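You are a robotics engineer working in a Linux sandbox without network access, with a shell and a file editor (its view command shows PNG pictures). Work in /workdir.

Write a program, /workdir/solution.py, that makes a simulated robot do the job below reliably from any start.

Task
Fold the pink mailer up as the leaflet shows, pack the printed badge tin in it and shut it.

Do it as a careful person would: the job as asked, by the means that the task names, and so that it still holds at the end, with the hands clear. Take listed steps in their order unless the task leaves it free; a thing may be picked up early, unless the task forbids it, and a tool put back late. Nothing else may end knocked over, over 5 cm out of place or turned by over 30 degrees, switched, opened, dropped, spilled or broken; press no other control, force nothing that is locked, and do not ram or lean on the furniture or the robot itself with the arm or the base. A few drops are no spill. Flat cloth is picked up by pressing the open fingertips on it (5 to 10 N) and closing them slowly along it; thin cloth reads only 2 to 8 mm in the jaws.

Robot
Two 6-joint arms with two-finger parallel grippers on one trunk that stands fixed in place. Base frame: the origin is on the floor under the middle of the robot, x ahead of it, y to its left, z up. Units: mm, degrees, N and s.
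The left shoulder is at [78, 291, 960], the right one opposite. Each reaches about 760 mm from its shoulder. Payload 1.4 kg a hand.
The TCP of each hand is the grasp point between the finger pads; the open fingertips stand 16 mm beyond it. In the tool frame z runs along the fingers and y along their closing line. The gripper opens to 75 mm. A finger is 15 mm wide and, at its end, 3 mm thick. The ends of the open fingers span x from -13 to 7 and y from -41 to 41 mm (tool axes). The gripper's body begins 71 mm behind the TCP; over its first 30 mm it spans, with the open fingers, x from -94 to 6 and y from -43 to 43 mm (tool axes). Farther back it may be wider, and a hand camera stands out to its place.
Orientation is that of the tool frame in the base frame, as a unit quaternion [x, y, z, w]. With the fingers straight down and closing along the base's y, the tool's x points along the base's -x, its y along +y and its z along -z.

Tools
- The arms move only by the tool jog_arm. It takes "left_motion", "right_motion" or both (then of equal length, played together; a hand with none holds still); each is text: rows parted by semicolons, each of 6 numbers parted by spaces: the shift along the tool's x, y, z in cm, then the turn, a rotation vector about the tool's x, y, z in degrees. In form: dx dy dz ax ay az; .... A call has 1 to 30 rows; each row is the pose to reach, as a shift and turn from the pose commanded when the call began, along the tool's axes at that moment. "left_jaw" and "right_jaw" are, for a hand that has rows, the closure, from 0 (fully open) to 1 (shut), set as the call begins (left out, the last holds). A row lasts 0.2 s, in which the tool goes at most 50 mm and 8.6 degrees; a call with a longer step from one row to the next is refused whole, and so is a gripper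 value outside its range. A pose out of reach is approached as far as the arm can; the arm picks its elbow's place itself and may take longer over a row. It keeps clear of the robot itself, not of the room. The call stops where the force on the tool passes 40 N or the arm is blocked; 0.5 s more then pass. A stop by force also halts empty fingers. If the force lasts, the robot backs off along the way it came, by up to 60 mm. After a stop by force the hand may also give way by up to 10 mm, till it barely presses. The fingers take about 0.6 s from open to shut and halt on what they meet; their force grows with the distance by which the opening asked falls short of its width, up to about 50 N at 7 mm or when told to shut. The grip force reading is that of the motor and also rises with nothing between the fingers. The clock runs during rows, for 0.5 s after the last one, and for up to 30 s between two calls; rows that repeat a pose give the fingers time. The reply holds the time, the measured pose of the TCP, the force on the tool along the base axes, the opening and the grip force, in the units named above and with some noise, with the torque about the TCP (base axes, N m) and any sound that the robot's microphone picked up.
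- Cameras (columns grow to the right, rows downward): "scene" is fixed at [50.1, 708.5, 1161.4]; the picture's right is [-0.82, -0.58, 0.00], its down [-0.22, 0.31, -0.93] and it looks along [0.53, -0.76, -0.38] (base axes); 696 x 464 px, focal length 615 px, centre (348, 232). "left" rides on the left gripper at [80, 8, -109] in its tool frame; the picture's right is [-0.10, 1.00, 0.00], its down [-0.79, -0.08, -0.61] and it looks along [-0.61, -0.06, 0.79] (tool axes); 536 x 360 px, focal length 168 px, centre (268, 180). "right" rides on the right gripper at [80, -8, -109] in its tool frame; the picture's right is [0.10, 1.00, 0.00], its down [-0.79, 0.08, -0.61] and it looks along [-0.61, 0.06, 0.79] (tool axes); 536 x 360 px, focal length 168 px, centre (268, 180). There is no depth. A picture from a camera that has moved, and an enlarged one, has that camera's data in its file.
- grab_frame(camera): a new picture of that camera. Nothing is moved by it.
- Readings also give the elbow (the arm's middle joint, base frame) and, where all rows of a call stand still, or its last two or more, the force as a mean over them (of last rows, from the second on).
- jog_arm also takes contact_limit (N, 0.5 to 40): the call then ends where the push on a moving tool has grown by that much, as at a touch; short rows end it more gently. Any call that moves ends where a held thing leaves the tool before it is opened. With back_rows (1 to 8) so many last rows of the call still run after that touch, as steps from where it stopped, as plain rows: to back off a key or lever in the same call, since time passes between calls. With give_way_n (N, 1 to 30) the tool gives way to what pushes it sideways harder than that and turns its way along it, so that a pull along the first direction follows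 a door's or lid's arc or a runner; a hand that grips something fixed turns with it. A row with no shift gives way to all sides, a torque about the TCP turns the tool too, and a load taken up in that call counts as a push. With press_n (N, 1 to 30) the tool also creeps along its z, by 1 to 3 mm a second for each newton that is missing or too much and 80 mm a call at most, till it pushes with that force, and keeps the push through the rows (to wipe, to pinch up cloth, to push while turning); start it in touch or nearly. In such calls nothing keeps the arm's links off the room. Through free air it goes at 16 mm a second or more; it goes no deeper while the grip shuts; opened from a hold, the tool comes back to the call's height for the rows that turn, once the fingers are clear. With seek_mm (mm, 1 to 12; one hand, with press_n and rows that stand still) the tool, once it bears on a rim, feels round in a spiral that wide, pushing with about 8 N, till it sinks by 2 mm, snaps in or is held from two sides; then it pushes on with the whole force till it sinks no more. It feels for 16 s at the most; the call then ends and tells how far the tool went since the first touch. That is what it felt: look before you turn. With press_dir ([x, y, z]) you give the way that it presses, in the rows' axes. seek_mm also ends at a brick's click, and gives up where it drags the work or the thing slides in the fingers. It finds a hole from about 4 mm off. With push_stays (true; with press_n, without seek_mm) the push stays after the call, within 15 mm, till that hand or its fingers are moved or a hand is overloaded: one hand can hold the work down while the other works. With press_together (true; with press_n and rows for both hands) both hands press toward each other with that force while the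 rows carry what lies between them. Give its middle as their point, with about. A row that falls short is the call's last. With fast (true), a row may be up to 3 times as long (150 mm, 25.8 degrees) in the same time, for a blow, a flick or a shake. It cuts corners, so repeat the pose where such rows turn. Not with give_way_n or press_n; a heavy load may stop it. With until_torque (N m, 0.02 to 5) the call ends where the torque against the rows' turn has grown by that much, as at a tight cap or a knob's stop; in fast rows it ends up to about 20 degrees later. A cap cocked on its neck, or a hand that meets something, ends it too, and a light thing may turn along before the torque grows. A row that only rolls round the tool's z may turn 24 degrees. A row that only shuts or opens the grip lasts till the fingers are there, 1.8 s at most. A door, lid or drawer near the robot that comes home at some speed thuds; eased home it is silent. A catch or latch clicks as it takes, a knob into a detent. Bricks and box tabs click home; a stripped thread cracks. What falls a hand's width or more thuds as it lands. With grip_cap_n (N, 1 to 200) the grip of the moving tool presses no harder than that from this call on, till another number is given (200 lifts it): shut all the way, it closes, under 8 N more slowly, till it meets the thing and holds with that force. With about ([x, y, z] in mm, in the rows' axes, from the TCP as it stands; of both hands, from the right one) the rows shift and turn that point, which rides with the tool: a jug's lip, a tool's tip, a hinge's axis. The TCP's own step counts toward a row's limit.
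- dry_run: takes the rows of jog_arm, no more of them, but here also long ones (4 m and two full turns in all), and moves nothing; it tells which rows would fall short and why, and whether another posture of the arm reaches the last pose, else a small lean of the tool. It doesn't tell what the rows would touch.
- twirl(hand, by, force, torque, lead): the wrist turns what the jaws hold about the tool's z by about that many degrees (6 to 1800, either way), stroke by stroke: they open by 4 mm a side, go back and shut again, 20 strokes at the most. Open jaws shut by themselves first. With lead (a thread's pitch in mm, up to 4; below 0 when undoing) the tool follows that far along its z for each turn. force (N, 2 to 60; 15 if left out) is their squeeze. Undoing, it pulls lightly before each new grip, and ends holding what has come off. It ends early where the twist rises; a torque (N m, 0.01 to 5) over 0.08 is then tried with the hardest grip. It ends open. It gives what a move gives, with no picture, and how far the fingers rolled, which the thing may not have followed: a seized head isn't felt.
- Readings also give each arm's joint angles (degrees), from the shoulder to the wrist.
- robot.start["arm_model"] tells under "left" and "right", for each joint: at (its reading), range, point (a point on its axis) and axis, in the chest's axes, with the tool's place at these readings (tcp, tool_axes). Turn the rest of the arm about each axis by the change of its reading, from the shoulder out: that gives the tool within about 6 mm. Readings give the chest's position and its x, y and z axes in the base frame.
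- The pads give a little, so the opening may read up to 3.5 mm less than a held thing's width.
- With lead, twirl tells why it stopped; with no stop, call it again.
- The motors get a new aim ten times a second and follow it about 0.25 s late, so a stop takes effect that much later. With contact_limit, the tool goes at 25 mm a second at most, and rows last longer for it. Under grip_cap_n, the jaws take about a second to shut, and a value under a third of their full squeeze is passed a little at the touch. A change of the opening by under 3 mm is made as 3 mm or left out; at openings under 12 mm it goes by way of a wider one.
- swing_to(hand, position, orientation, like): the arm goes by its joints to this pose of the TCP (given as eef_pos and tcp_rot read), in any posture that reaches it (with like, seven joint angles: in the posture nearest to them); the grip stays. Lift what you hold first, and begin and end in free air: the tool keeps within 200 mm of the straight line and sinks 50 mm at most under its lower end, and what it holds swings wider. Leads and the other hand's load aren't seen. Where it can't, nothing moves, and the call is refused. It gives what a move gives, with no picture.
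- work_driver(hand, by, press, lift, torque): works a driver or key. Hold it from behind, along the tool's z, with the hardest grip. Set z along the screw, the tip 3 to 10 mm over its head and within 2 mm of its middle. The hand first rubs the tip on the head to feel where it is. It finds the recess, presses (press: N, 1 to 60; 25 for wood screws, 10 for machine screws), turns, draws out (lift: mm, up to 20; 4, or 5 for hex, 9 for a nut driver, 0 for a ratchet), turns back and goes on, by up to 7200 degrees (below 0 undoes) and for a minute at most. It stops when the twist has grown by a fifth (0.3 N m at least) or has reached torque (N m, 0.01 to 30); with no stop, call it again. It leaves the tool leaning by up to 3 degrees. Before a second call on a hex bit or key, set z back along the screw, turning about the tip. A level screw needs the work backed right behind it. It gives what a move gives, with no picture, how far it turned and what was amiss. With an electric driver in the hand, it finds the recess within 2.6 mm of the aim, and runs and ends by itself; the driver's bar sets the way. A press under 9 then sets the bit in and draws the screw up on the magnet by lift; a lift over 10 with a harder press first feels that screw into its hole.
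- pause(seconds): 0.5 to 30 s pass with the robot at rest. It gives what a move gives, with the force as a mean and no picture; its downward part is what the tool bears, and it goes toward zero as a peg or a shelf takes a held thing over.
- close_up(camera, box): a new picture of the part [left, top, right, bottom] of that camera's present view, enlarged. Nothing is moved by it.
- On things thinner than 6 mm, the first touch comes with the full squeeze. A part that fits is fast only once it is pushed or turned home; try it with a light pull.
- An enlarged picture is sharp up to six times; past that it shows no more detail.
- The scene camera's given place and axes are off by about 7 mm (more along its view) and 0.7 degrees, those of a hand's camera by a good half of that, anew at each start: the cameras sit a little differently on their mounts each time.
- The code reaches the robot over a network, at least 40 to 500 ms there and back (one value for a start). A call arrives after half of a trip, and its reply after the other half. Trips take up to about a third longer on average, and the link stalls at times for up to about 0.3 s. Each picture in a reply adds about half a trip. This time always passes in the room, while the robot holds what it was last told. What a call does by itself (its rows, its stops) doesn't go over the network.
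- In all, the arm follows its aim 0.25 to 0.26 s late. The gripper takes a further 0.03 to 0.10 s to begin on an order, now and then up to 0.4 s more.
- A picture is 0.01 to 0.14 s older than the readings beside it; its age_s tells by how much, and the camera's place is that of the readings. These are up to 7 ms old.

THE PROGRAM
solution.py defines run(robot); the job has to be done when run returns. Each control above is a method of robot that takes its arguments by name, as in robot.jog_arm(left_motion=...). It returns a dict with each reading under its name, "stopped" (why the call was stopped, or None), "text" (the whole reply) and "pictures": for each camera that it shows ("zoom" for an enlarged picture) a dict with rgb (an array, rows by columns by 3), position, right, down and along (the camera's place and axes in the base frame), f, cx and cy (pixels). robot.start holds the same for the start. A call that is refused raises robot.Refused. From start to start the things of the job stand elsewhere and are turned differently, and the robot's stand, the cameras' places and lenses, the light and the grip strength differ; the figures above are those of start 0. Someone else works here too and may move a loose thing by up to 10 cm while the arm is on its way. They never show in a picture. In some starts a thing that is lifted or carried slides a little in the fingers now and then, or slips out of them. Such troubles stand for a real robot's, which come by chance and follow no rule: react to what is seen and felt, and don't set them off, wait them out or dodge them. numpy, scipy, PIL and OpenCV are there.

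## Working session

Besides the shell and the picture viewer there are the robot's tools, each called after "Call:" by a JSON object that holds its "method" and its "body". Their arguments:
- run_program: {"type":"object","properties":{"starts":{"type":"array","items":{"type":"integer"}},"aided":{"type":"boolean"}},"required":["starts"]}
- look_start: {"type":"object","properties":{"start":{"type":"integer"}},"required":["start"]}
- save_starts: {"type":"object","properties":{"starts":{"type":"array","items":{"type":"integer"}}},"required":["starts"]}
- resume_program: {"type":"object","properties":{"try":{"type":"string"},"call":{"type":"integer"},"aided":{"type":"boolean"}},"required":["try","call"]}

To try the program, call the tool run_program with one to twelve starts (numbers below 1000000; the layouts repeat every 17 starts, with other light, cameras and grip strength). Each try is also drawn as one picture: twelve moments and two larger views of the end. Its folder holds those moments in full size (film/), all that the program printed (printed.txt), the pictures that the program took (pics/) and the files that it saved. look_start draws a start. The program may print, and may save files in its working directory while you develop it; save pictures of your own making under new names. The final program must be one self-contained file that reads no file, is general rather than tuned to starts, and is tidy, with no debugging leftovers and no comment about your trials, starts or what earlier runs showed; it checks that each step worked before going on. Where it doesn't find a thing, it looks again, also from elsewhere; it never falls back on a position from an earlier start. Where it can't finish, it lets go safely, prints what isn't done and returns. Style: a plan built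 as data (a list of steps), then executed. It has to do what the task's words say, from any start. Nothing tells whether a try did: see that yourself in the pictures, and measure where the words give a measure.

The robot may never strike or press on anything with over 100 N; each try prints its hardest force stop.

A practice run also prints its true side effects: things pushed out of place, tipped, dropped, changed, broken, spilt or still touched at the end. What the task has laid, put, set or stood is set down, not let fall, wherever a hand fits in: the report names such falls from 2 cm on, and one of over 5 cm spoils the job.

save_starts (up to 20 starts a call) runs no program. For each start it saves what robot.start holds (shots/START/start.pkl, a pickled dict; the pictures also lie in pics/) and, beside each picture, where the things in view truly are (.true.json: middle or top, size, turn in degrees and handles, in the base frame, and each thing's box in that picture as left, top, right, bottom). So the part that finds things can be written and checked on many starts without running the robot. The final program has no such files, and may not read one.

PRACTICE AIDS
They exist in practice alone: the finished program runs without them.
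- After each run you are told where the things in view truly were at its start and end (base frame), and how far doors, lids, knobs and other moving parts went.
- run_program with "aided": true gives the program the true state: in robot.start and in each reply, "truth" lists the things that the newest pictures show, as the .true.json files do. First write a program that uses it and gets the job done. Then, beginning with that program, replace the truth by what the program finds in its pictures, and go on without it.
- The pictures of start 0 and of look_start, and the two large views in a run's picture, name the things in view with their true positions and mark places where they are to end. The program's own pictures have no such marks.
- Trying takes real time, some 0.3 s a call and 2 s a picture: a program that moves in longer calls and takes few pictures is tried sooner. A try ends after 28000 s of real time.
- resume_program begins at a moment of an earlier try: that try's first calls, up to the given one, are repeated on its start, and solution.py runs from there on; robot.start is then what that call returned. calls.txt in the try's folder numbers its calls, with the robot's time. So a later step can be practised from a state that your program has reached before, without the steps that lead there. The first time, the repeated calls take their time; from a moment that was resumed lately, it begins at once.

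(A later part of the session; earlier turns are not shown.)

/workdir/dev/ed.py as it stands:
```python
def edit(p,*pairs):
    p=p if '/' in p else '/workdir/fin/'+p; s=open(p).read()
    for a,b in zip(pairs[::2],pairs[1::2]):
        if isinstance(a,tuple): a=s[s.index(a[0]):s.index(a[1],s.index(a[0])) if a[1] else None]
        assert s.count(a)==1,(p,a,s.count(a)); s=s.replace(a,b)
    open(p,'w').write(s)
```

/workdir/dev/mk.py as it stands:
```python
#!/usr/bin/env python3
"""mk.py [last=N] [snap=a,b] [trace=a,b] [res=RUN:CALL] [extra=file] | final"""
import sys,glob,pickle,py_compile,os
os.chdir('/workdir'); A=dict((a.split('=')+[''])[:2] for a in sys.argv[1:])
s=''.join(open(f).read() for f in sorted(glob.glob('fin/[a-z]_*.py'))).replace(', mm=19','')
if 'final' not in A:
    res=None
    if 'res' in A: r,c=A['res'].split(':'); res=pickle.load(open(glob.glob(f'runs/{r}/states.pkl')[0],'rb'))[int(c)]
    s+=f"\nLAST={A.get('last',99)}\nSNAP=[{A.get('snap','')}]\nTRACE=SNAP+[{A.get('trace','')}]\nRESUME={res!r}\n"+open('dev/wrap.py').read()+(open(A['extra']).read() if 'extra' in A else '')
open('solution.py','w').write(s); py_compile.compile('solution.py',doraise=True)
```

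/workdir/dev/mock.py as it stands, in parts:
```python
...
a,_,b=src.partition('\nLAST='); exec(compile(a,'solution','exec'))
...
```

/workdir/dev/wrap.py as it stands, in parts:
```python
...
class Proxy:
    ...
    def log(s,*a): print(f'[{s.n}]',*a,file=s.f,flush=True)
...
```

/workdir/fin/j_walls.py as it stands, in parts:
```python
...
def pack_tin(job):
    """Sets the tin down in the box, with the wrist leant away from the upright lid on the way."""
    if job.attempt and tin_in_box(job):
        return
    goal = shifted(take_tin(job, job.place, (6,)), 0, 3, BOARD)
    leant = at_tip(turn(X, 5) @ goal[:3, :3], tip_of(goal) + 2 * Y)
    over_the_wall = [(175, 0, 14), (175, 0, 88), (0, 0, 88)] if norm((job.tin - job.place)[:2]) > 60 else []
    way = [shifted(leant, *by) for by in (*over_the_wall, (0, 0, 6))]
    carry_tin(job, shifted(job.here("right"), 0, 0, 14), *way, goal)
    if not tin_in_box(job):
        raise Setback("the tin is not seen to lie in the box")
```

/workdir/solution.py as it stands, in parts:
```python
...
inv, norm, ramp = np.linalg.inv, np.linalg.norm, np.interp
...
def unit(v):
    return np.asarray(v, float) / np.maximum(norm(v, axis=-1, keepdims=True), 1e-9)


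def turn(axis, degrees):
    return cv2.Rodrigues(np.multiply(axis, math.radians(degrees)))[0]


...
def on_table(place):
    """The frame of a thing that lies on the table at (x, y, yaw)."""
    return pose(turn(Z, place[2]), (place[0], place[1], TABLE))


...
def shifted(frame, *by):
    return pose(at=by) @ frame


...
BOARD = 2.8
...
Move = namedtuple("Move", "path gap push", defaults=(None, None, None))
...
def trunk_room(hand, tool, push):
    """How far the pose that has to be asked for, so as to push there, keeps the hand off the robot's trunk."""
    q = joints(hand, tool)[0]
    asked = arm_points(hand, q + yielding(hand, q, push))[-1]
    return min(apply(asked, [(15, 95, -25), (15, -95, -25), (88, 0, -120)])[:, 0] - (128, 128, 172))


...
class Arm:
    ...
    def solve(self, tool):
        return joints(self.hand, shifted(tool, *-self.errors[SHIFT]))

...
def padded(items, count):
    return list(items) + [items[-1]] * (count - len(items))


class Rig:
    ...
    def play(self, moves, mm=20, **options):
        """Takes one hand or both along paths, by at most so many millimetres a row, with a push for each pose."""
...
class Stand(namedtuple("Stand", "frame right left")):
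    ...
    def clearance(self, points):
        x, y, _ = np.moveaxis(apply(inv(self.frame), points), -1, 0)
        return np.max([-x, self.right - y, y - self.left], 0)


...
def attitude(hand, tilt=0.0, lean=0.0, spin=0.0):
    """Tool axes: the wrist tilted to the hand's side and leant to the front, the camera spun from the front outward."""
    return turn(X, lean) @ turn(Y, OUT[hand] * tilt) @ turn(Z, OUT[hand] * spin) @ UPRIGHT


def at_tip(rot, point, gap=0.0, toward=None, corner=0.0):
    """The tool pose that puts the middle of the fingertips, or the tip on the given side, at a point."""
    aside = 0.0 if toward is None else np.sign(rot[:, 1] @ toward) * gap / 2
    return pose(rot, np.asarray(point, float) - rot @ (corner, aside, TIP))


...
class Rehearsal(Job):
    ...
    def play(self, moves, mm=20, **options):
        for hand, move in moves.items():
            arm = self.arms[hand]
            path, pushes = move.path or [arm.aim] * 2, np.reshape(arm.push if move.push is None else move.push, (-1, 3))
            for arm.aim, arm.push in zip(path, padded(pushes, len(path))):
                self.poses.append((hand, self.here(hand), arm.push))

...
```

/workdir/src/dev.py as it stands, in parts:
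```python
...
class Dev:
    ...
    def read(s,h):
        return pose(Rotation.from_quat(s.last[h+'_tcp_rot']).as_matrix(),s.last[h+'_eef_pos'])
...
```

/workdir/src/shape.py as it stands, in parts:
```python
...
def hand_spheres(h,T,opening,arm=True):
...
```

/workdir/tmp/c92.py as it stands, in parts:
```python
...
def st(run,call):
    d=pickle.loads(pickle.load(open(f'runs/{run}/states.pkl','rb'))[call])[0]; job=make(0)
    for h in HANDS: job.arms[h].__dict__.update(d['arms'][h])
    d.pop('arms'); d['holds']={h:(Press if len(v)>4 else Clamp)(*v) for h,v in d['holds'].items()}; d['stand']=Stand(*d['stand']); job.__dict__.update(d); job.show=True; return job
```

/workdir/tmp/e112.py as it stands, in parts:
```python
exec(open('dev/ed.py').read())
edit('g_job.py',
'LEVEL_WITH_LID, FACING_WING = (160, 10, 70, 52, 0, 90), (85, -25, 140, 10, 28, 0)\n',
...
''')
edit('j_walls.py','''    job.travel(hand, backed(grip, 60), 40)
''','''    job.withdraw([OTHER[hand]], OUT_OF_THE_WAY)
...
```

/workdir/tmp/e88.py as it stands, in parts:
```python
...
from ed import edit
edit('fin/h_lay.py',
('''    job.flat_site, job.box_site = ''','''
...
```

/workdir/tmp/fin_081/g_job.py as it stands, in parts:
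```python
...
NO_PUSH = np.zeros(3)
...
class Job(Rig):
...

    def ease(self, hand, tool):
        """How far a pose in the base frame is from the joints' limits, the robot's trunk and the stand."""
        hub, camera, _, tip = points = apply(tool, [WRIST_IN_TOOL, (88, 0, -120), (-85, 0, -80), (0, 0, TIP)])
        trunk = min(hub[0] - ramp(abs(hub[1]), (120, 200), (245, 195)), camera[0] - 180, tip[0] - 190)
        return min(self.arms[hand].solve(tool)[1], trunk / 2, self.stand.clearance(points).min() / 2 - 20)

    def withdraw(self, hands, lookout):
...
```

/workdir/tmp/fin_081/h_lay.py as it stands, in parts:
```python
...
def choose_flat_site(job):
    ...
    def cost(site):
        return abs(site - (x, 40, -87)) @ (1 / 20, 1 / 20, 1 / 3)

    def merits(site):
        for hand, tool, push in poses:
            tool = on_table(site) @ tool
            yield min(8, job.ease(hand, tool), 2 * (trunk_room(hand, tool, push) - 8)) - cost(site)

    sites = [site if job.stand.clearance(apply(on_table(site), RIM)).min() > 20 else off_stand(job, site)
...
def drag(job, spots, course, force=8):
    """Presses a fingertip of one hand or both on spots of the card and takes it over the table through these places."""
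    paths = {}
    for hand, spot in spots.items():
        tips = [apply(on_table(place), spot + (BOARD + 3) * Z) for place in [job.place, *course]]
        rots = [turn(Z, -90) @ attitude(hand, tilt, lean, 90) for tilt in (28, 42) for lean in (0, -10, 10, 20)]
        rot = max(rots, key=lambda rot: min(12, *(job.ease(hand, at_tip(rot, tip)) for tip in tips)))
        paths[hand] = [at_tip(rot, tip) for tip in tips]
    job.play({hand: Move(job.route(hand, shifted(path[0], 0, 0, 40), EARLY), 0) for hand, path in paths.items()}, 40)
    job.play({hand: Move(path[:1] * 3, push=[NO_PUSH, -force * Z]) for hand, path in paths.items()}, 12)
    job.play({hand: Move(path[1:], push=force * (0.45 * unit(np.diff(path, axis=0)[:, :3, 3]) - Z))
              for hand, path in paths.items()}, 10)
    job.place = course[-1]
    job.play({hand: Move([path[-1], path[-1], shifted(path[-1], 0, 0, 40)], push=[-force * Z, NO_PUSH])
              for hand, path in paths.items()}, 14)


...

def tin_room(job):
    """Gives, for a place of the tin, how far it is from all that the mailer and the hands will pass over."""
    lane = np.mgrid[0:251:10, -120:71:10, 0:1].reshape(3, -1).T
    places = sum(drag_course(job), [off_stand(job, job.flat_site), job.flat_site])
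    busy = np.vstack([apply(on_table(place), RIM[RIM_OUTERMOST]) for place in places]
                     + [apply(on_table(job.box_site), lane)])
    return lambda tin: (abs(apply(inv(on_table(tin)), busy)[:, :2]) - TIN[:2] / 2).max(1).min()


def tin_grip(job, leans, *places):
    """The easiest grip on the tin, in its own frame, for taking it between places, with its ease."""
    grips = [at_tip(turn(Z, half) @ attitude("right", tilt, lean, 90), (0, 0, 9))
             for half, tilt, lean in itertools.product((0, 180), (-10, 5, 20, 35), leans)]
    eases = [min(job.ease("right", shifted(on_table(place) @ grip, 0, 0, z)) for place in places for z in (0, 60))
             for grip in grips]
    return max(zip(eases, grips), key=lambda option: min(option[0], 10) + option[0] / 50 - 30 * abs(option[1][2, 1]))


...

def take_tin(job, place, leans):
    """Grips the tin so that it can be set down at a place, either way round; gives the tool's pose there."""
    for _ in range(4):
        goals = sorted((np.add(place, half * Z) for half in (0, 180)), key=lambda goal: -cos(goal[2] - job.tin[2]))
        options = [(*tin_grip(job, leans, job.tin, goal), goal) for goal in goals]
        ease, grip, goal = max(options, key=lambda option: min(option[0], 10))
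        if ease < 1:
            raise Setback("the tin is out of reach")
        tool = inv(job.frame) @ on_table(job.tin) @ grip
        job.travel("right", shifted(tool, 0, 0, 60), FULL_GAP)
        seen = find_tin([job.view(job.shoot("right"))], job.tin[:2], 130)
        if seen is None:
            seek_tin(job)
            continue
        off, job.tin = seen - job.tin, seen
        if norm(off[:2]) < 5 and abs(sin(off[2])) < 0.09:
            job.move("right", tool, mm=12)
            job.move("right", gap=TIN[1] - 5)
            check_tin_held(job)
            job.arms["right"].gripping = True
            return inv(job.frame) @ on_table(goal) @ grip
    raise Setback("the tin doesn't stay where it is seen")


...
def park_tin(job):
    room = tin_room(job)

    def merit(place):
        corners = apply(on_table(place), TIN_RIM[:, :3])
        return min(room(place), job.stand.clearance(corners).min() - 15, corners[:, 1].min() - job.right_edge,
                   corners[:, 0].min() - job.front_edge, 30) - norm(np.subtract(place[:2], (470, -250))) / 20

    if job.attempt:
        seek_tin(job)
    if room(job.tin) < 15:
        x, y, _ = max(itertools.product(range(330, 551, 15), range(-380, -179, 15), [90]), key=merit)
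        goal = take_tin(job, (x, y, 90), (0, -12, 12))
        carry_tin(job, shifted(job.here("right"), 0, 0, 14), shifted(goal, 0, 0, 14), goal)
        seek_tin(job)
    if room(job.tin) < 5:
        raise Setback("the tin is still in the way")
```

```bash
cd /workdir && python3 - <<'E'
exec(open('dev/ed.py').read())
edit('g_job.py','''    def ease(self, hand, tool):''','''    def ease(self, hand, tool, push=NO_PUSH):''',
'''        return min(self.arms[hand].solve(tool)[1], trunk / 2, self.stand.clearance(points).min() / 2 - 20)
''','''        return min(self.arms[hand].solve(tool)[1], trunk / 2, 2 * (trunk_room(hand, tool, push) - 8),
                   self.stand.clearance(points).min() / 2 - 20)
''')
edit('h_lay.py','''        for hand, tool, push in poses:
            tool = on_table(site) @ tool
            yield min(8, job.ease(hand, tool), 2 * (trunk_room(hand, tool, push) - 8)) - cost(site)
''','''        return (min(8, job.ease(hand, on_table(site) @ tool, push)) - cost(site) for hand, tool, push in poses)
''','''    paths = {}
''','''    paths, pushes = {}, {}
''','''        rots = [turn(Z, -90) @ attitude(hand, tilt, lean, 90) for tilt in (28, 42) for lean in (0, -10, 10, 20)]
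        rot = max(rots, key=lambda rot: min(12, *(job.ease(hand, at_tip(rot, tip)) for tip in tips)))
        paths[hand] = [at_tip(rot, tip) for tip in tips]
''','''        pushes[hand] = force * (0.45 * unit(np.diff(tips, axis=0)) - Z)
        options = [[at_tip(turn(Z, -90) @ attitude(hand, tilt, lean, 90), tip) for tip in tips]
                   for tilt in (28, 42) for lean in (0, -10, 10, 20, -20, -28)]
        paths[hand] = max(options, key=lambda path: min(12, *(
            job.ease(hand, tool, push) for tool, push in zip(path, padded(pushes[hand], len(path))))))
''','''    job.play({hand: Move(path[1:], push=force * (0.45 * unit(np.diff(path, axis=0)[:, :3, 3]) - Z))
              for hand, path in paths.items()}, 10)
''','''    job.play({hand: Move(path[1:], push=pushes[hand]) for hand, path in paths.items()}, 10)
''','''def tin_grip(job, leans, *places):''','''def tin_grip(job, tilts, leans, *places):''',
'''itertools.product((0, 180), (-10, 5, 20, 35), leans)''','''itertools.product((0, 180), tilts, leans)''',
'''def take_tin(job, place, leans):''','''def take_tin(job, place, tilts, leans):''',
'''tin_grip(job, leans, job.tin, goal)''','''tin_grip(job, tilts, leans, job.tin, goal)''',
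'''take_tin(job, (x, y, 90), (0, -12, 12))''','''take_tin(job, (x, y, 90), ANY_TILT, (0, -12, 12))''',
'''def tin_room(job):''','''ANY_TILT, STEEP = (-10, 5, 20, 35), (0, 10)


def tin_room(job):''')
edit('j_walls.py','''    goal = shifted(take_tin(job, job.place, (6,)), 0, 3, BOARD)
''','''    outside = norm((job.tin - job.place)[:2]) > 60
    goal = shifted(take_tin(job, job.place, ANY_TILT if outside else STEEP, (6,)), 0, 3, BOARD)
''','''[(175, 0, 14), (175, 0, 88), (0, 0, 88)] if norm((job.tin - job.place)[:2]) > 60 else []''','''[(245, 0, 14), (175, 0, 88), (0, 0, 88)] if outside else []''')
E
python3 dev/mk.py final; awk 'length>120' solution.py; cat > tmp/c129.py <<'E'
exec(open('tmp/c92.py').read())
def main():
  for t in (28,42):
    for l in (0,-20,-28):
      S=hand_spheres('left',at_tip(turn(Z,-90)@attitude('left',t,l,90),(242,168,746)),0); c=S[:,2]-S[:,3]-740; b={}
      for j in range(len(S)): b[nm(j)]=min(b.get(nm(j),999),round(c[j]))
      print(t,l,b)
  job=st('078_start106',22)
  for y in (10,46,110,150,190): print(y,round(tin_grip(job,STEEP,(6,),(408,y,-86))[0]))
main()
E
python3 tmp/c129.py; timeout 500 python3 dev/mock.py 2 2>&1 | tail -3
```

```text
28 0 {'tip': 3, 'fing': 13, 'rail': 83, 'mot': 103, 'cam': 67, 'arm': 163}
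28 -20 {'tip': 3, 'fing': 11, 'rail': 66, 'mot': 96, 'cam': 59, 'arm': 137}
28 -28 {'tip': 3, 'fing': 11, 'rail': 57, 'mot': 89, 'cam': 54, 'arm': 119}
42 0 {'tip': 2, 'fing': 10, 'rail': 70, 'mot': 95, 'cam': 30, 'arm': 146}
42 -20 {'tip': 2, 'fing': 9, 'rail': 54, 'mot': 88, 'cam': 25, 'arm': 120}
42 -28 {'tip': 2, 'fing': 9, 'rail': 46, 'mot': 81, 'cam': 21, 'arm': 103}
10 33
46 29
110 5
150 -11
190 -27
The mailer is folded, packed and shut.
[array([0.00334348, 0.00029764]), array([0.00942526, 0.0004366 ])]
mock ok t=1276 calls=571
```

```bash
cd /workdir && cat > tmp/inject3.py <<'E'

_carry=carry_tin
def carry_tin(job,*path):
    if PX.step==22 and job.attempt==0: s=36*(1 if PX.n%3 else -1); path=[*path[:-1],shifted(path[-2],s,0,0),shifted(path[-1],s,0,0)]; PX.log('INJECT',s)
    _carry(job,*path)
E
python3 dev/mk.py last=22 extra=tmp/inject3.py
```

```text
(no output)
```

Call:
{"method": "run_program", "body": {"starts": [123,1755,1721,1738,119], "aided": true}}

```text
start 123: the program ran to its end; ended at 1516 s after 581 calls; force stops 0; side effects: none; picture: runs/082_start123/film.png
truly, at the start (base frame, mm): pink mailer middle [369.0, 231.0, 741.0], turned 35.0 degrees; printed badge tin middle [361.0, -168.0, 752.0], turned 177.0 degrees; pink mailer inside top [366.0, 234.0, 743.0], turned 35.0 degrees; pink mailer left front ear middle [321.0, 98.0, 741.0], turned to -0.0 degrees (shut 90.0, open 0.0); pink mailer left inner wall middle [222.0, 128.0, 741.0], turned to 0.0 degrees (shut 90.0, open 0.0); pink mailer left wall top middle [246.0, 145.0, 741.0], turned to 0.0 degrees (shut 90.0, open 0.0); pink mailer back wall middle [321.0, 299.0, 741.0], turned to -0.0 degrees (shut 90.0, open 0.0); pink mailer left outer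 wall middle [270.0, 162.0, 741.0], turned to -0.0 degrees (shut 90.0, open 0.0); pink mailer lid middle [275.0, 366.0, 741.0], turned to -0.0 degrees (shut 90.0, open 0.0); pink mailer right back ear middle [416.0, 363.0, 741.0], turned to 0.0 degrees (shut 90.0, open 0.0); pink mailer left back ear middle [228.0, 232.0, 741.0], turned to 0.0 degrees (shut 90.0, open 0.0); pink mailer right lid wing middle [357.0, 424.0, 741.0], turned to 0.0 degrees (shut 90.0, open 0.0); pink mailer left lid wing middle [191.0, 309.0, 741.0], turned to 0.0 degrees (shut 90.0, open 0.0); pink mailer tuck flap middle [230.0, 429.0, 741.0], turned to -0.0 degrees (shut 90.0, open 0.0); pink mailer right outer wall middle [467.0, 299.0, 741.0], turned to -0.0 degrees (shut 90.0, open 0.0); pink mailer front wall middle [416.0, 163.0, 741.0], turned to 0.0 degrees (shut 90.0, open 0.0)
truly, at the end (base frame, mm): pink mailer middle [403.0, 39.0, 741.0], turned -83.0 degrees; printed badge tin middle [405.0, 57.0, 755.0], turned 97.0 degrees; pink mailer left lid wing middle [450.0, 146.0, 851.0], turned to -1.3 degrees (shut 90.0, open 0.0); pink mailer right lid wing middle [473.0, -55.0, 851.0], turned to 1.2 degrees (shut 90.0, open 0.0); pink mailer right wall top middle [414.0, -51.0, 795.0], turned to 89.7 degrees (shut 90.0, open 0.0); pink mailer left wall top middle [392.0, 128.0, 795.0], turned to 89.7 degrees (shut 90.0, open 0.0); pink mailer right outer wall middle [414.0, -54.0, 768.0], turned to 89.5 degrees (shut 90.0, open 0.0); pink mailer right front ear middle [382.0, -55.0, 767.0], turned to 89.5 degrees (shut 90.0, open 0.0); pink mailer left outer wall middle [392.0, 131.0, 768.0], turned to 89.5 degrees (shut 90.0, open 0.0); pink mailer right inner wall middle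 [413.0, -47.0, 769.0], turned to 89.5 degrees (shut 90.0, open 0.0); pink mailer right back ear middle [445.0, -47.0, 767.0], turned to 89.5 degrees (shut 90.0, open 0.0); pink mailer tuck flap middle [464.0, 46.0, 927.0], turned to 0.0 degrees (shut 90.0, open 0.0); pink mailer lid middle [461.0, 46.0, 849.0], turned to -1.2 degrees (shut 90.0, open 0.0); pink mailer front wall middle [346.0, 32.0, 768.0], turned to 89.1 degrees (shut 90.0, open 0.0); pink mailer back wall middle [459.0, 45.0, 768.0], turned to 89.3 degrees (shut 90.0, open 0.0); mailer leaflet middle [658.0, 223.0, 873.0], turned -100.0 degrees
truly, parts that move: pink mailer left front ear turns from 90 (shut) to 0 (open) degrees: -0 at the start, -34.3 to 172 on the way, 89.5 at the end; pink mailer left inner wall turns from 90 (shut) to 0 (open) degrees: 0 at the start, -0.1 to 106.4 on the way, 89.5 at the end; pink mailer left wall top turns from 90 (shut) to 0 (open) degrees: 0 at the start, -0.1 to 98.5 on the way, 89.7 at the end; pink mailer back wall turns from 90 (shut) to 0 (open) degrees: -0 at the start, -0 to 148.4 on the way, 89.3 at the end; pink mailer left outer wall turns from 90 (shut) to 0 (open) degrees: -0 at the start, -11.2 to 90.5 on the way, 89.5 at the end; pink mailer lid turns from 90 (shut) to 0 (open) degrees: -0 at the start, -1.2 to 8.3 on the way, -1.2 at the end; pink mailer right back ear turns from 90 (shut) to 0 (open) degrees: 0 at the start, -30.3 to 172 on the way, 89.5 at the end; pink mailer left back ear turns from 90 (shut) to 0 (open) degrees: 0 at the start, -32.6 to 172 on the way, 89.5 at the end

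start 1755: the program ran to its end; ended at 1249 s after 574 calls; force stops 0; side effects: none; picture: runs/082_start1755/film.png
truly, at the start (base frame, mm): pink mailer middle [369.0, 231.0, 741.0], turned 35.0 degrees; printed badge tin middle [361.0, -168.0, 752.0], turned 177.0 degrees; pink mailer inside top [366.0, 234.0, 743.0], turned 35.0 degrees; pink mailer left front ear middle [321.0, 98.0, 741.0], turned to -0.0 degrees (shut 90.0, open 0.0); pink mailer left inner wall middle [222.0, 128.0, 741.0], turned to 0.0 degrees (shut 90.0, open 0.0); pink mailer left wall top middle [246.0, 145.0, 741.0], turned to 0.0 degrees (shut 90.0, open 0.0); pink mailer left outer wall middle [270.0, 162.0, 741.0], turned to -0.0 degrees (shut 90.0, open 0.0); pink mailer back wall middle [321.0, 299.0, 741.0], turned to -0.0 degrees (shut 90.0, open 0.0); pink mailer left back ear middle [228.0, 232.0, 741.0], turned to 0.0 degrees (shut 90.0, open 0.0); pink mailer lid middle [275.0, 366.0, 741.0], turned to -0.0 degrees (shut 90.0, open 0.0); pink mailer left lid wing middle [191.0, 309.0, 741.0], turned to 0.0 degrees (shut 90.0, open 0.0); pink mailer front wall middle [416.0, 163.0, 741.0], turned to 0.0 degrees (shut 90.0, open 0.0); pink mailer right back ear middle [416.0, 363.0, 741.0], turned to 0.0 degrees (shut 90.0, open 0.0); pink mailer right outer wall middle [467.0, 299.0, 741.0], turned to -0.0 degrees (shut 90.0, open 0.0); pink mailer right lid wing middle [357.0, 424.0, 741.0], turned to 0.0 degrees (shut 90.0, open 0.0); pink mailer tuck flap middle [230.0, 429.0, 741.0], turned to -0.0 degrees (shut 90.0, open 0.0)
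truly, at the end (base frame, mm): pink mailer middle [415.0, 39.0, 741.0], turned -87.0 degrees; printed badge tin middle [414.0, 36.0, 755.0], turned 94.0 degrees; pink mailer left lid wing middle [469.0, 143.0, 851.0], turned to -1.3 degrees (shut 90.0, open 0.0); pink mailer right lid wing middle [480.0, -59.0, 851.0], turned to 1.2 degrees (shut 90.0, open 0.0); pink mailer right wall top middle [420.0, -51.0, 795.0], turned to 90.3 degrees (shut 90.0, open 0.0); pink mailer left wall top middle [410.0, 129.0, 795.0], turned to 89.4 degrees (shut 90.0, open 0.0); pink mailer right outer wall middle [420.0, -55.0, 768.0], turned to 89.5 degrees (shut 90.0, open 0.0); pink mailer left outer wall middle [410.0, 132.0, 768.0], turned to 89.5 degrees (shut 90.0, open 0.0); pink mailer right inner wall middle [420.0, -48.0, 768.0], turned to 88.9 degrees (shut 90.0, open 0.0); pink mailer right back ear middle [452.0, -50.0, 767.0], turned to 89.5 degrees (shut 90.0, open 0.0); pink mailer tuck flap middle [478.0, 42.0, 927.0], turned to -0.5 degrees (shut 90.0, open 0.0); pink mailer lid middle [474.0, 42.0, 849.0], turned to -1.4 degrees (shut 90.0, open 0.0); pink mailer front wall middle [358.0, 36.0, 768.0], turned to 89.4 degrees (shut 90.0, open 0.0); mailer leaflet middle [658.0, 223.0, 873.0], turned -100.0 degrees; pink mailer back wall middle [472.0, 42.0, 768.0], turned to 89.1 degrees (shut 90.0, open 0.0)
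truly, parts that move: pink mailer left front ear turns from 90 (shut) to 0 (open) degrees: -0 at the start, -33.8 to 172 on the way, 89.5 at the end; pink mailer left inner wall turns from 90 (shut) to 0 (open) degrees: 0 at the start, 0 to 108.2 on the way, 89.8 at the end; pink mailer left wall top turns from 90 (shut) to 0 (open) degrees: 0 at the start, -0.3 to 98.5 on the way, 89.4 at the end; pink mailer left outer wall turns from 90 (shut) to 0 (open) degrees: -0 at the start, -9.8 to 90.5 on the way, 89.5 at the end; pink mailer back wall turns from 90 (shut) to 0 (open) degrees: -0 at the start, -0 to 147 on the way, 89.1 at the end; pink mailer left back ear turns from 90 (shut) to 0 (open) degrees: 0 at the start, -27.1 to 172 on the way, 89.5 at the end; pink mailer lid turns from 90 (shut) to 0 (open) degrees: -0 at the start, -5.8 to 7 on the way, -1.4 at the end; pink mailer left lid wing turns from 90 (shut) to 0 (open) degrees: 0 at the start, -1.7 to 6.6 on the way, -1.3 at the end

start 1721: the program ran to its end; ended at 1222 s after 566 calls; force stops 0; side effects: none; picture: runs/082_start1721/film.png
truly, at the start (base frame, mm): pink mailer middle [369.0, 231.0, 741.0], turned 35.0 degrees; printed badge tin middle [361.0, -168.0, 752.0], turned 177.0 degrees; pink mailer inside top [366.0, 234.0, 743.0], turned 35.0 degrees; pink mailer back wall middle [321.0, 299.0, 741.0], turned to -0.0 degrees (shut 90.0, open 0.0); pink mailer right back ear middle [416.0, 363.0, 741.0], turned to 0.0 degrees (shut 90.0, open 0.0); pink mailer lid middle [275.0, 366.0, 741.0], turned to -0.0 degrees (shut 90.0, open 0.0); pink mailer right lid wing middle [357.0, 424.0, 741.0], turned to 0.0 degrees (shut 90.0, open 0.0); pink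 mailer right outer wall middle [467.0, 299.0, 741.0], turned to -0.0 degrees (shut 90.0, open 0.0); pink mailer left front ear middle [321.0, 98.0, 741.0], turned to -0.0 degrees (shut 90.0, open 0.0); pink mailer right wall top middle [492.0, 316.0, 741.0], turned to 0.0 degrees (shut 90.0, open 0.0); pink mailer left inner wall middle [222.0, 128.0, 741.0], turned to 0.0 degrees (shut 90.0, open 0.0); pink mailer tuck flap middle [230.0, 429.0, 741.0], turned to -0.0 degrees (shut 90.0, open 0.0); pink mailer left back ear middle [228.0, 232.0, 741.0], turned to 0.0 degrees (shut 90.0, open 0.0); pink mailer right inner wall middle [516.0, 333.0, 741.0], turned to 0.0 degrees (shut 90.0, open 0.0); pink mailer left lid wing middle [191.0, 309.0, 741.0], turned to 0.0 degrees (shut 90.0, open 0.0); pink mailer left wall top middle [246.0, 145.0, 741.0], turned to 0.0 degrees (shut 90.0, open 0.0)
truly, at the end (base frame, mm): pink mailer middle [399.0, 38.0, 741.0], turned -82.0 degrees; printed badge tin middle [400.0, 55.0, 755.0], turned 98.0 degrees; pink mailer left lid wing middle [444.0, 147.0, 851.0], turned to -1.3 degrees (shut 90.0, open 0.0); pink mailer right lid wing middle [471.0, -54.0, 851.0], turned to 1.1 degrees (shut 90.0, open 0.0); pink mailer right wall top middle [411.0, -51.0, 795.0], turned to 90.2 degrees (shut 90.0, open 0.0); pink mailer left wall top middle [387.0, 128.0, 795.0], turned to 89.8 degrees (shut 90.0, open 0.0); pink mailer right outer wall middle [412.0, -54.0, 768.0], turned to 89.5 degrees (shut 90.0, open 0.0); pink mailer left outer wall middle [386.0, 131.0, 768.0], turned to 89.5 degrees (shut 90.0, open 0.0); pink mailer right inner wall middle [411.0, -47.0, 768.0], turned to 89.0 degrees (shut 90.0, open 0.0);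 pink mailer left inner wall middle [387.0, 124.0, 769.0], turned to 89.5 degrees (shut 90.0, open 0.0); pink mailer right back ear middle [443.0, -46.0, 767.0], turned to 89.5 degrees (shut 90.0, open 0.0); pink mailer tuck flap middle [461.0, 47.0, 927.0], turned to 0.0 degrees (shut 90.0, open 0.0); pink mailer lid middle [458.0, 47.0, 849.0], turned to -1.5 degrees (shut 90.0, open 0.0); pink mailer front wall middle [343.0, 31.0, 768.0], turned to 89.2 degrees (shut 90.0, open 0.0); pink mailer back wall middle [455.0, 46.0, 768.0], turned to 89.2 degrees (shut 90.0, open 0.0); mailer leaflet middle [658.0, 223.0, 873.0], turned -100.0 degrees
truly, parts that move: pink mailer back wall turns from 90 (shut) to 0 (open) degrees: -0 at the start, -0 to 146.9 on the way, 89.2 at the end; pink mailer right back ear turns from 90 (shut) to 0 (open) degrees: 0 at the start, -26.1 to 172 on the way, 89.5 at the end; pink mailer lid turns from 90 (shut) to 0 (open) degrees: -0 at the start, -1.5 to 7.1 on the way, -1.5 at the end; pink mailer right lid wing turns from 90 (shut) to 0 (open) degrees: 0 at the start, 0 to 5 on the way, 1.1 at the end; pink mailer right outer wall turns from 90 (shut) to 0 (open) degrees: -0 at the start, -0 to 90.5 on the way, 89.5 at the end; pink mailer left front ear turns from 90 (shut) to 0 (open) degrees: -0 at the start, -33.3 to 172 on the way, 89.5 at the end; pink mailer right wall top turns from 90 (shut) to 0 (open) degrees: 0 at the start, -0.3 to 98.4 on the way, 90.2 at the end; pink mailer left inner wall turns from 90 (shut) to 0 (open) degrees: 0 at the start, 0 to 106.1 on the way, 89.5 at the end

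start 1738: the program ran to its end; ended at 1319 s after 575 calls; force stops 0; side effects: none; picture: runs/082_start1738/film.png
truly, at the start (base frame, mm): pink mailer middle [369.0, 231.0, 741.0], turned 35.0 degrees; printed badge tin middle [361.0, -168.0, 752.0], turned 177.0 degrees; pink mailer inside top [366.0, 234.0, 743.0], turned 35.0 degrees; pink mailer back wall middle [321.0, 299.0, 741.0], turned to -0.0 degrees (shut 90.0, open 0.0); pink mailer lid middle [275.0, 366.0, 741.0], turned to -0.0 degrees (shut 90.0, open 0.0); pink mailer right lid wing middle [357.0, 424.0, 741.0], turned to 0.0 degrees (shut 90.0, open 0.0); pink mailer right back ear middle [416.0, 363.0, 741.0], turned to 0.0 degrees (shut 90.0, open 0.0); pink mailer left front ear middle [321.0, 98.0, 741.0], turned to -0.0 degrees (shut 90.0, open 0.0); pink mailer tuck flap middle [230.0, 429.0, 741.0], turned to -0.0 degrees (shut 90.0, open 0.0); pink mailer left inner wall middle [222.0, 128.0, 741.0], turned to 0.0 degrees (shut 90.0, open 0.0); pink mailer left lid wing middle [191.0, 309.0, 741.0], turned to 0.0 degrees (shut 90.0, open 0.0); pink mailer left wall top middle [246.0, 145.0, 741.0], turned to 0.0 degrees (shut 90.0, open 0.0); pink mailer left back ear middle [228.0, 232.0, 741.0], turned to 0.0 degrees (shut 90.0, open 0.0); pink mailer right outer wall middle [467.0, 299.0, 741.0], turned to -0.0 degrees (shut 90.0, open 0.0); pink mailer left outer wall middle [270.0, 162.0, 741.0], turned to -0.0 degrees (shut 90.0, open 0.0); pink mailer right wall top middle [492.0, 316.0, 741.0], turned to 0.0 degrees (shut 90.0, open 0.0)
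truly, at the end (base frame, mm): pink mailer middle [414.0, 44.0, 741.0], turned -87.0 degrees; printed badge tin middle [415.0, 40.0, 755.0], turned 93.0 degrees; pink mailer left lid wing middle [469.0, 148.0, 851.0], turned to -1.3 degrees (shut 90.0, open 0.0); pink mailer right lid wing middle [478.0, -54.0, 851.0], turned to 1.1 degrees (shut 90.0, open 0.0); pink mailer right wall top middle [418.0, -46.0, 795.0], turned to 90.4 degrees (shut 90.0, open 0.0); pink mailer left wall top middle [409.0, 134.0, 795.0], turned to 89.7 degrees (shut 90.0, open 0.0); pink mailer right outer wall middle [418.0, -49.0, 768.0], turned to 89.5 degrees (shut 90.0, open 0.0); pink mailer right inner wall middle [418.0, -42.0, 768.0], turned to 88.9 degrees (shut 90.0, open 0.0); pink mailer left outer wall middle [409.0, 138.0, 768.0], turned to 89.5 degrees (shut 90.0, open 0.0); pink mailer tuck flap middle [477.0, 47.0, 927.0], turned to -0.6 degrees (shut 90.0, open 0.0); pink mailer lid middle [473.0, 47.0, 849.0], turned to -1.4 degrees (shut 90.0, open 0.0); pink mailer front wall middle [357.0, 41.0, 768.0], turned to 89.4 degrees (shut 90.0, open 0.0); pink mailer back wall middle [471.0, 47.0, 768.0], turned to 89.1 degrees (shut 90.0, open 0.0); mailer leaflet middle [658.0, 223.0, 873.0], turned -100.0 degrees
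truly, parts that move: pink mailer back wall turns from 90 (shut) to 0 (open) degrees: -0 at the start, -0 to 147.7 on the way, 89.1 at the end; pink mailer lid turns from 90 (shut) to 0 (open) degrees: -0 at the start, -6.1 to 7 on the way, -1.4 at the end; pink mailer right lid wing turns from 90 (shut) to 0 (open) degrees: 0 at the start, 0 to 5.5 on the way, 1.1 at the end; pink mailer right back ear turns from 90 (shut) to 0 (open) degrees: 0 at the start, -27.8 to 172 on the way, 89.5 at the end; pink mailer left front ear turns from 90 (shut) to 0 (open) degrees: -0 at the start, -37.3 to 172 on the way, 89.5 at the end; pink mailer tuck flap turns from 90 (shut) to 0 (open) degrees: -0 at the start, -0.6 to -0 on the way, -0.6 at the end; pink mailer left inner wall turns from 90 (shut) to 0 (open) degrees: 0 at the start, -0.1 to 106.9 on the way, 89.5 at the end; pink mailer left lid wing turns from 90 (shut) to 0 (open) degrees: 0 at the start, -1.8 to 6.2 on the way, -1.3 at the end

start 119: the program ran to its end; ended at 1488 s after 586 calls; force stops 0; side effects: none; picture: runs/082_start119/film.png
truly, at the start (base frame, mm): pink mailer middle [453.0, 84.0, 741.0], turned -43.0 degrees; printed badge tin middle [498.0, -179.0, 752.0], turned 51.0 degrees; pink mailer inside top [455.0, 87.0, 743.0], turned -43.0 degrees; pink mailer left wall top middle [343.0, 186.0, 741.0], turned to 0.0 degrees (shut 90.0, open 0.0); pink mailer left outer wall middle [365.0, 166.0, 741.0], turned to -0.0 degrees (shut 90.0, open 0.0); pink mailer left inner wall middle [321.0, 206.0, 741.0], turned to 0.0 degrees (shut 90.0, open 0.0); pink mailer left back ear middle [424.0, 222.0, 741.0], turned to 0.0 degrees (shut 90.0, open 0.0);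 pink mailer left front ear middle [313.0, 102.0, 741.0], turned to -0.0 degrees (shut 90.0, open 0.0); pink mailer back wall middle [509.0, 145.0, 741.0], turned to -0.0 degrees (shut 90.0, open 0.0); pink mailer front wall middle [396.0, 23.0, 741.0], turned to 0.0 degrees (shut 90.0, open 0.0); pink mailer left lid wing middle [491.0, 274.0, 741.0], turned to 0.0 degrees (shut 90.0, open 0.0); pink mailer lid middle [564.0, 205.0, 741.0], turned to -0.0 degrees (shut 90.0, open 0.0); pink mailer right outer wall middle [541.0, 2.0, 741.0], turned to -0.0 degrees (shut 90.0, open 0.0); pink mailer right back ear middle [592.0, 66.0, 741.0], turned to 0.0 degrees (shut 90.0, open 0.0); pink mailer right front ear middle [481.0, -54.0, 741.0], turned to -0.0 degrees (shut 90.0, open 0.0); pink mailer tuck flap middle [617.0, 262.0, 741.0], turned to -0.0 degrees (shut 90.0, open 0.0)
truly, at the end (base frame, mm): pink mailer middle [397.0, 46.0, 741.0], turned -85.0 degrees; printed badge tin middle [399.0, 10.0, 755.0], turned 96.0 degrees; pink mailer inside top [401.0, 46.0, 743.0], turned -85.0 degrees; pink mailer left lid wing middle [447.0, 152.0, 851.0], turned to 1.3 degrees (shut 90.0, open 0.0); pink mailer left wall top middle [389.0, 136.0, 795.0], turned to 90.2 degrees (shut 90.0, open 0.0); pink mailer right lid wing middle [464.0, -50.0, 851.0], turned to 1.1 degrees (shut 90.0, open 0.0); pink mailer right wall top middle [405.0, -44.0, 795.0], turned to 89.8 degrees (shut 90.0, open 0.0); pink mailer left outer wall middle [389.0, 139.0, 768.0], turned to 89.5 degrees (shut 90.0, open 0.0); pink mailer right outer wall middle [405.0, -48.0, 768.0], turned to 89.5 degrees (shut 90.0, open 0.0); pink mailer left inner wall middle [390.0, 132.0, 768.0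], turned to 89.1 degrees (shut 90.0, open 0.0); pink mailer right inner wall middle [405.0, -40.0, 769.0], turned to 89.4 degrees (shut 90.0, open 0.0); pink mailer tuck flap middle [459.0, 51.0, 927.0], turned to -0.3 degrees (shut 90.0, open 0.0); pink mailer lid middle [456.0, 51.0, 849.0], turned to -1.2 degrees (shut 90.0, open 0.0); pink mailer front wall middle [340.0, 41.0, 768.0], turned to 89.4 degrees (shut 90.0, open 0.0); pink mailer back wall middle [454.0, 51.0, 768.0], turned to 89.3 degrees (shut 90.0, open 0.0)
truly, parts that move: pink mailer left wall top turns from 90 (shut) to 0 (open) degrees: 0 at the start, 0 to 98.6 on the way, 90.2 at the end; pink mailer left outer wall turns from 90 (shut) to 0 (open) degrees: -0 at the start, -0.1 to 90.5 on the way, 89.5 at the end; pink mailer left inner wall turns from 90 (shut) to 0 (open) degrees: 0 at the start, 0 to 107.3 on the way, 89.1 at the end; pink mailer left back ear turns from 90 (shut) to 0 (open) degrees: 0 at the start, -29.7 to 169.3 on the way, 89.5 at the end; pink mailer left front ear turns from 90 (shut) to 0 (open) degrees: -0 at the start, -35.2 to 172 on the way, 89.5 at the end; pink mailer back wall turns from 90 (shut) to 0 (open) degrees: -0 at the start, -0 to 148.4 on the way, 89.3 at the end; pink mailer front wall turns from 90 (shut) to 0 (open) degrees: 0 at the start, 0 to 148.5 on the way, 89.4 at the end; pink mailer left lid wing turns from 90 (shut) to 0 (open) degrees: 0 at the start, 0 to 6 on the way, 1.3 at the end
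GAVE UP 22 pack the tin the tin is not to be seen
```

```bash
cd /workdir && python3 dev/mk.py final; for s in 123 1755 1721 1738 119; do echo "== $s"; grep -h "SETBACK\|GAVE\|CRASH\|END" runs/082_start$s/log.txt | cut -c1-170; sed -n '/STEP 2 /,/STEP 4 /p' runs/082_start$s/log.txt | grep look | sed 's/.*)\] //;s/ err.*//' | tr '\n' ' '; echo; sed -n '/INJECT/,$p' runs/082_start$s/log.txt | grep "INJ\|\] tin" | cut -c1-90; done
```

```text
== 123
[554] SETBACK carry_tin+6 right hand out of reach, approached as far as the arm can: row 6 (row 6: the arm would meet the other arm; short by 4.0 mm and 0.0 degrees)
[581] END t=1516
[327.  56.  34.] [315.  20.  34.] [290.  -4.  -2.] [293.  -6.  -7.] [293.  -9. -17.] [271. -12. -36.] [235.  34. -82.] [232.  37. -85.] [ 293. -128.  -75.] [ 288. -141.  -83.] 
[546] INJECT -36
[580] tin [404.  62. -83.] ([405.0, 57.0, 755.0], 97.0)
== 1755
[529] SETBACK withdraw+3 the tin is not seen to lie in the box
[574] END t=1249
[334.  69.  34.] [320.  22.  33.] [289.  -1.  -2.] [292.  -4.  -7.] [293.  -7. -15.] [272. -13. -37.] [236.  34. -82.] [285. -99. -79.] [ 285. -117.  -84.] 
[511] INJECT 36
[529] tin [413.   8. -86.] ([414.0, 4.0, 755.0], 94.0)
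[555] tin [413.   7. -86.] ([414.0, 4.0, 755.0], 94.0)
[557] tin [412.  11. -87.] ([414.0, 4.0, 755.0], 94.0)
[573] tin [413.  41. -87.] ([414.0, 36.0, 755.0], 94.0)
== 1721
[539] SETBACK carry_tin+6 right hand out of reach, approached as far as the arm can: row 6 (row 6: the arm would meet the other arm; short by 5.0 mm and 0.0 degrees)
[566] END t=1222
[331.  57.  34.] [320.  21.  34.] [289.  -3.  -2.] [292.  -6.  -9.] [291.  -7. -19.] [268.  -4. -38.] [235.  34. -81.] [235.  37. -83.] [274. -96. -82.] [ 282. -114.  -85.] 
[531] INJECT -36
[565] tin [399.  61. -82.] ([400.0, 55.0, 755.0], 98.0)
== 1738
[530] SETBACK withdraw+3 the tin is not seen to lie in the box
[575] END t=1319
[332.  57.  34.] [319.  18.  34.] [290.  -4.  -3.] [293.  -8.  -9.] [293.  -8. -18.] [268.   0. -38.] [237.  33. -82.] [ 296. -106.  -76.] [ 288. -120.  -84.] 
[512] INJECT 36
[530] tin [414.  15. -86.] ([415.0, 9.0, 755.0], 94.0)
[556] tin [414.  14. -86.] ([415.0, 9.0, 755.0], 94.0)
[558] tin [413.  18. -85.] ([415.0, 9.0, 755.0], 94.0)
[574] tin [415.  46. -87.] ([415.0, 40.0, 755.0], 93.0)
== 119
[446] SETBACK withdraw+3 the tin is not seen to lie in the box
[482] SETBACK seek_tin+4 the tin is not to be seen
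[520] SETBACK seek_tin+4 the tin is not to be seen
[556] SETBACK seek_tin+4 the tin is not to be seen
[574] SETBACK withdraw+3 the tin is not to be seen
[574] GAVE UP the tin is not to be seen
[400.  24. -42.] [367.  30. -78.] [364.  35. -84.] 
[428] INJECT 36
[446] tin None ([399.0, 10.0, 755.0], 96.0)
[472] tin None ([399.0, 10.0, 755.0], 96.0)
[474] tin [331. -63. -89.] ([399.0, 10.0, 755.0], 96.0)
[476] tin None ([399.0, 10.0, 755.0], 96.0)
[478] tin None ([399.0, 10.0, 755.0], 96.0)
[480] tin None ([399.0, 10.0, 755.0], 96.0)
[482] tin None ([399.0, 10.0, 755.0], 96.0)
[508] tin None ([399.0, 10.0, 755.0], 96.0)
[510] tin None ([399.0, 10.0, 755.0], 96.0)
[512] tin [403.  11. -84.] ([399.0, 10.0, 755.0], 96.0)
[514] tin None ([399.0, 10.0, 755.0], 96.0)
[516] tin None ([399.0, 10.0, 755.0], 96.0)
[518] tin None ([399.0, 10.0, 755.0], 96.0)
[520] tin None ([399.0, 10.0, 755.0], 96.0)
[546] tin None ([399.0, 10.0, 755.0], 96.0)
[548] tin [331. -57. -90.] ([399.0, 10.0, 755.0], 96.0)
[550] tin None ([399.0, 10.0, 755.0], 96.0)
[552] tin None ([399.0, 10.0, 755.0], 96.0)
[554] tin None ([399.0, 10.0, 755.0], 96.0)
[556] tin None ([399.0, 10.0, 755.0], 96.0)
```

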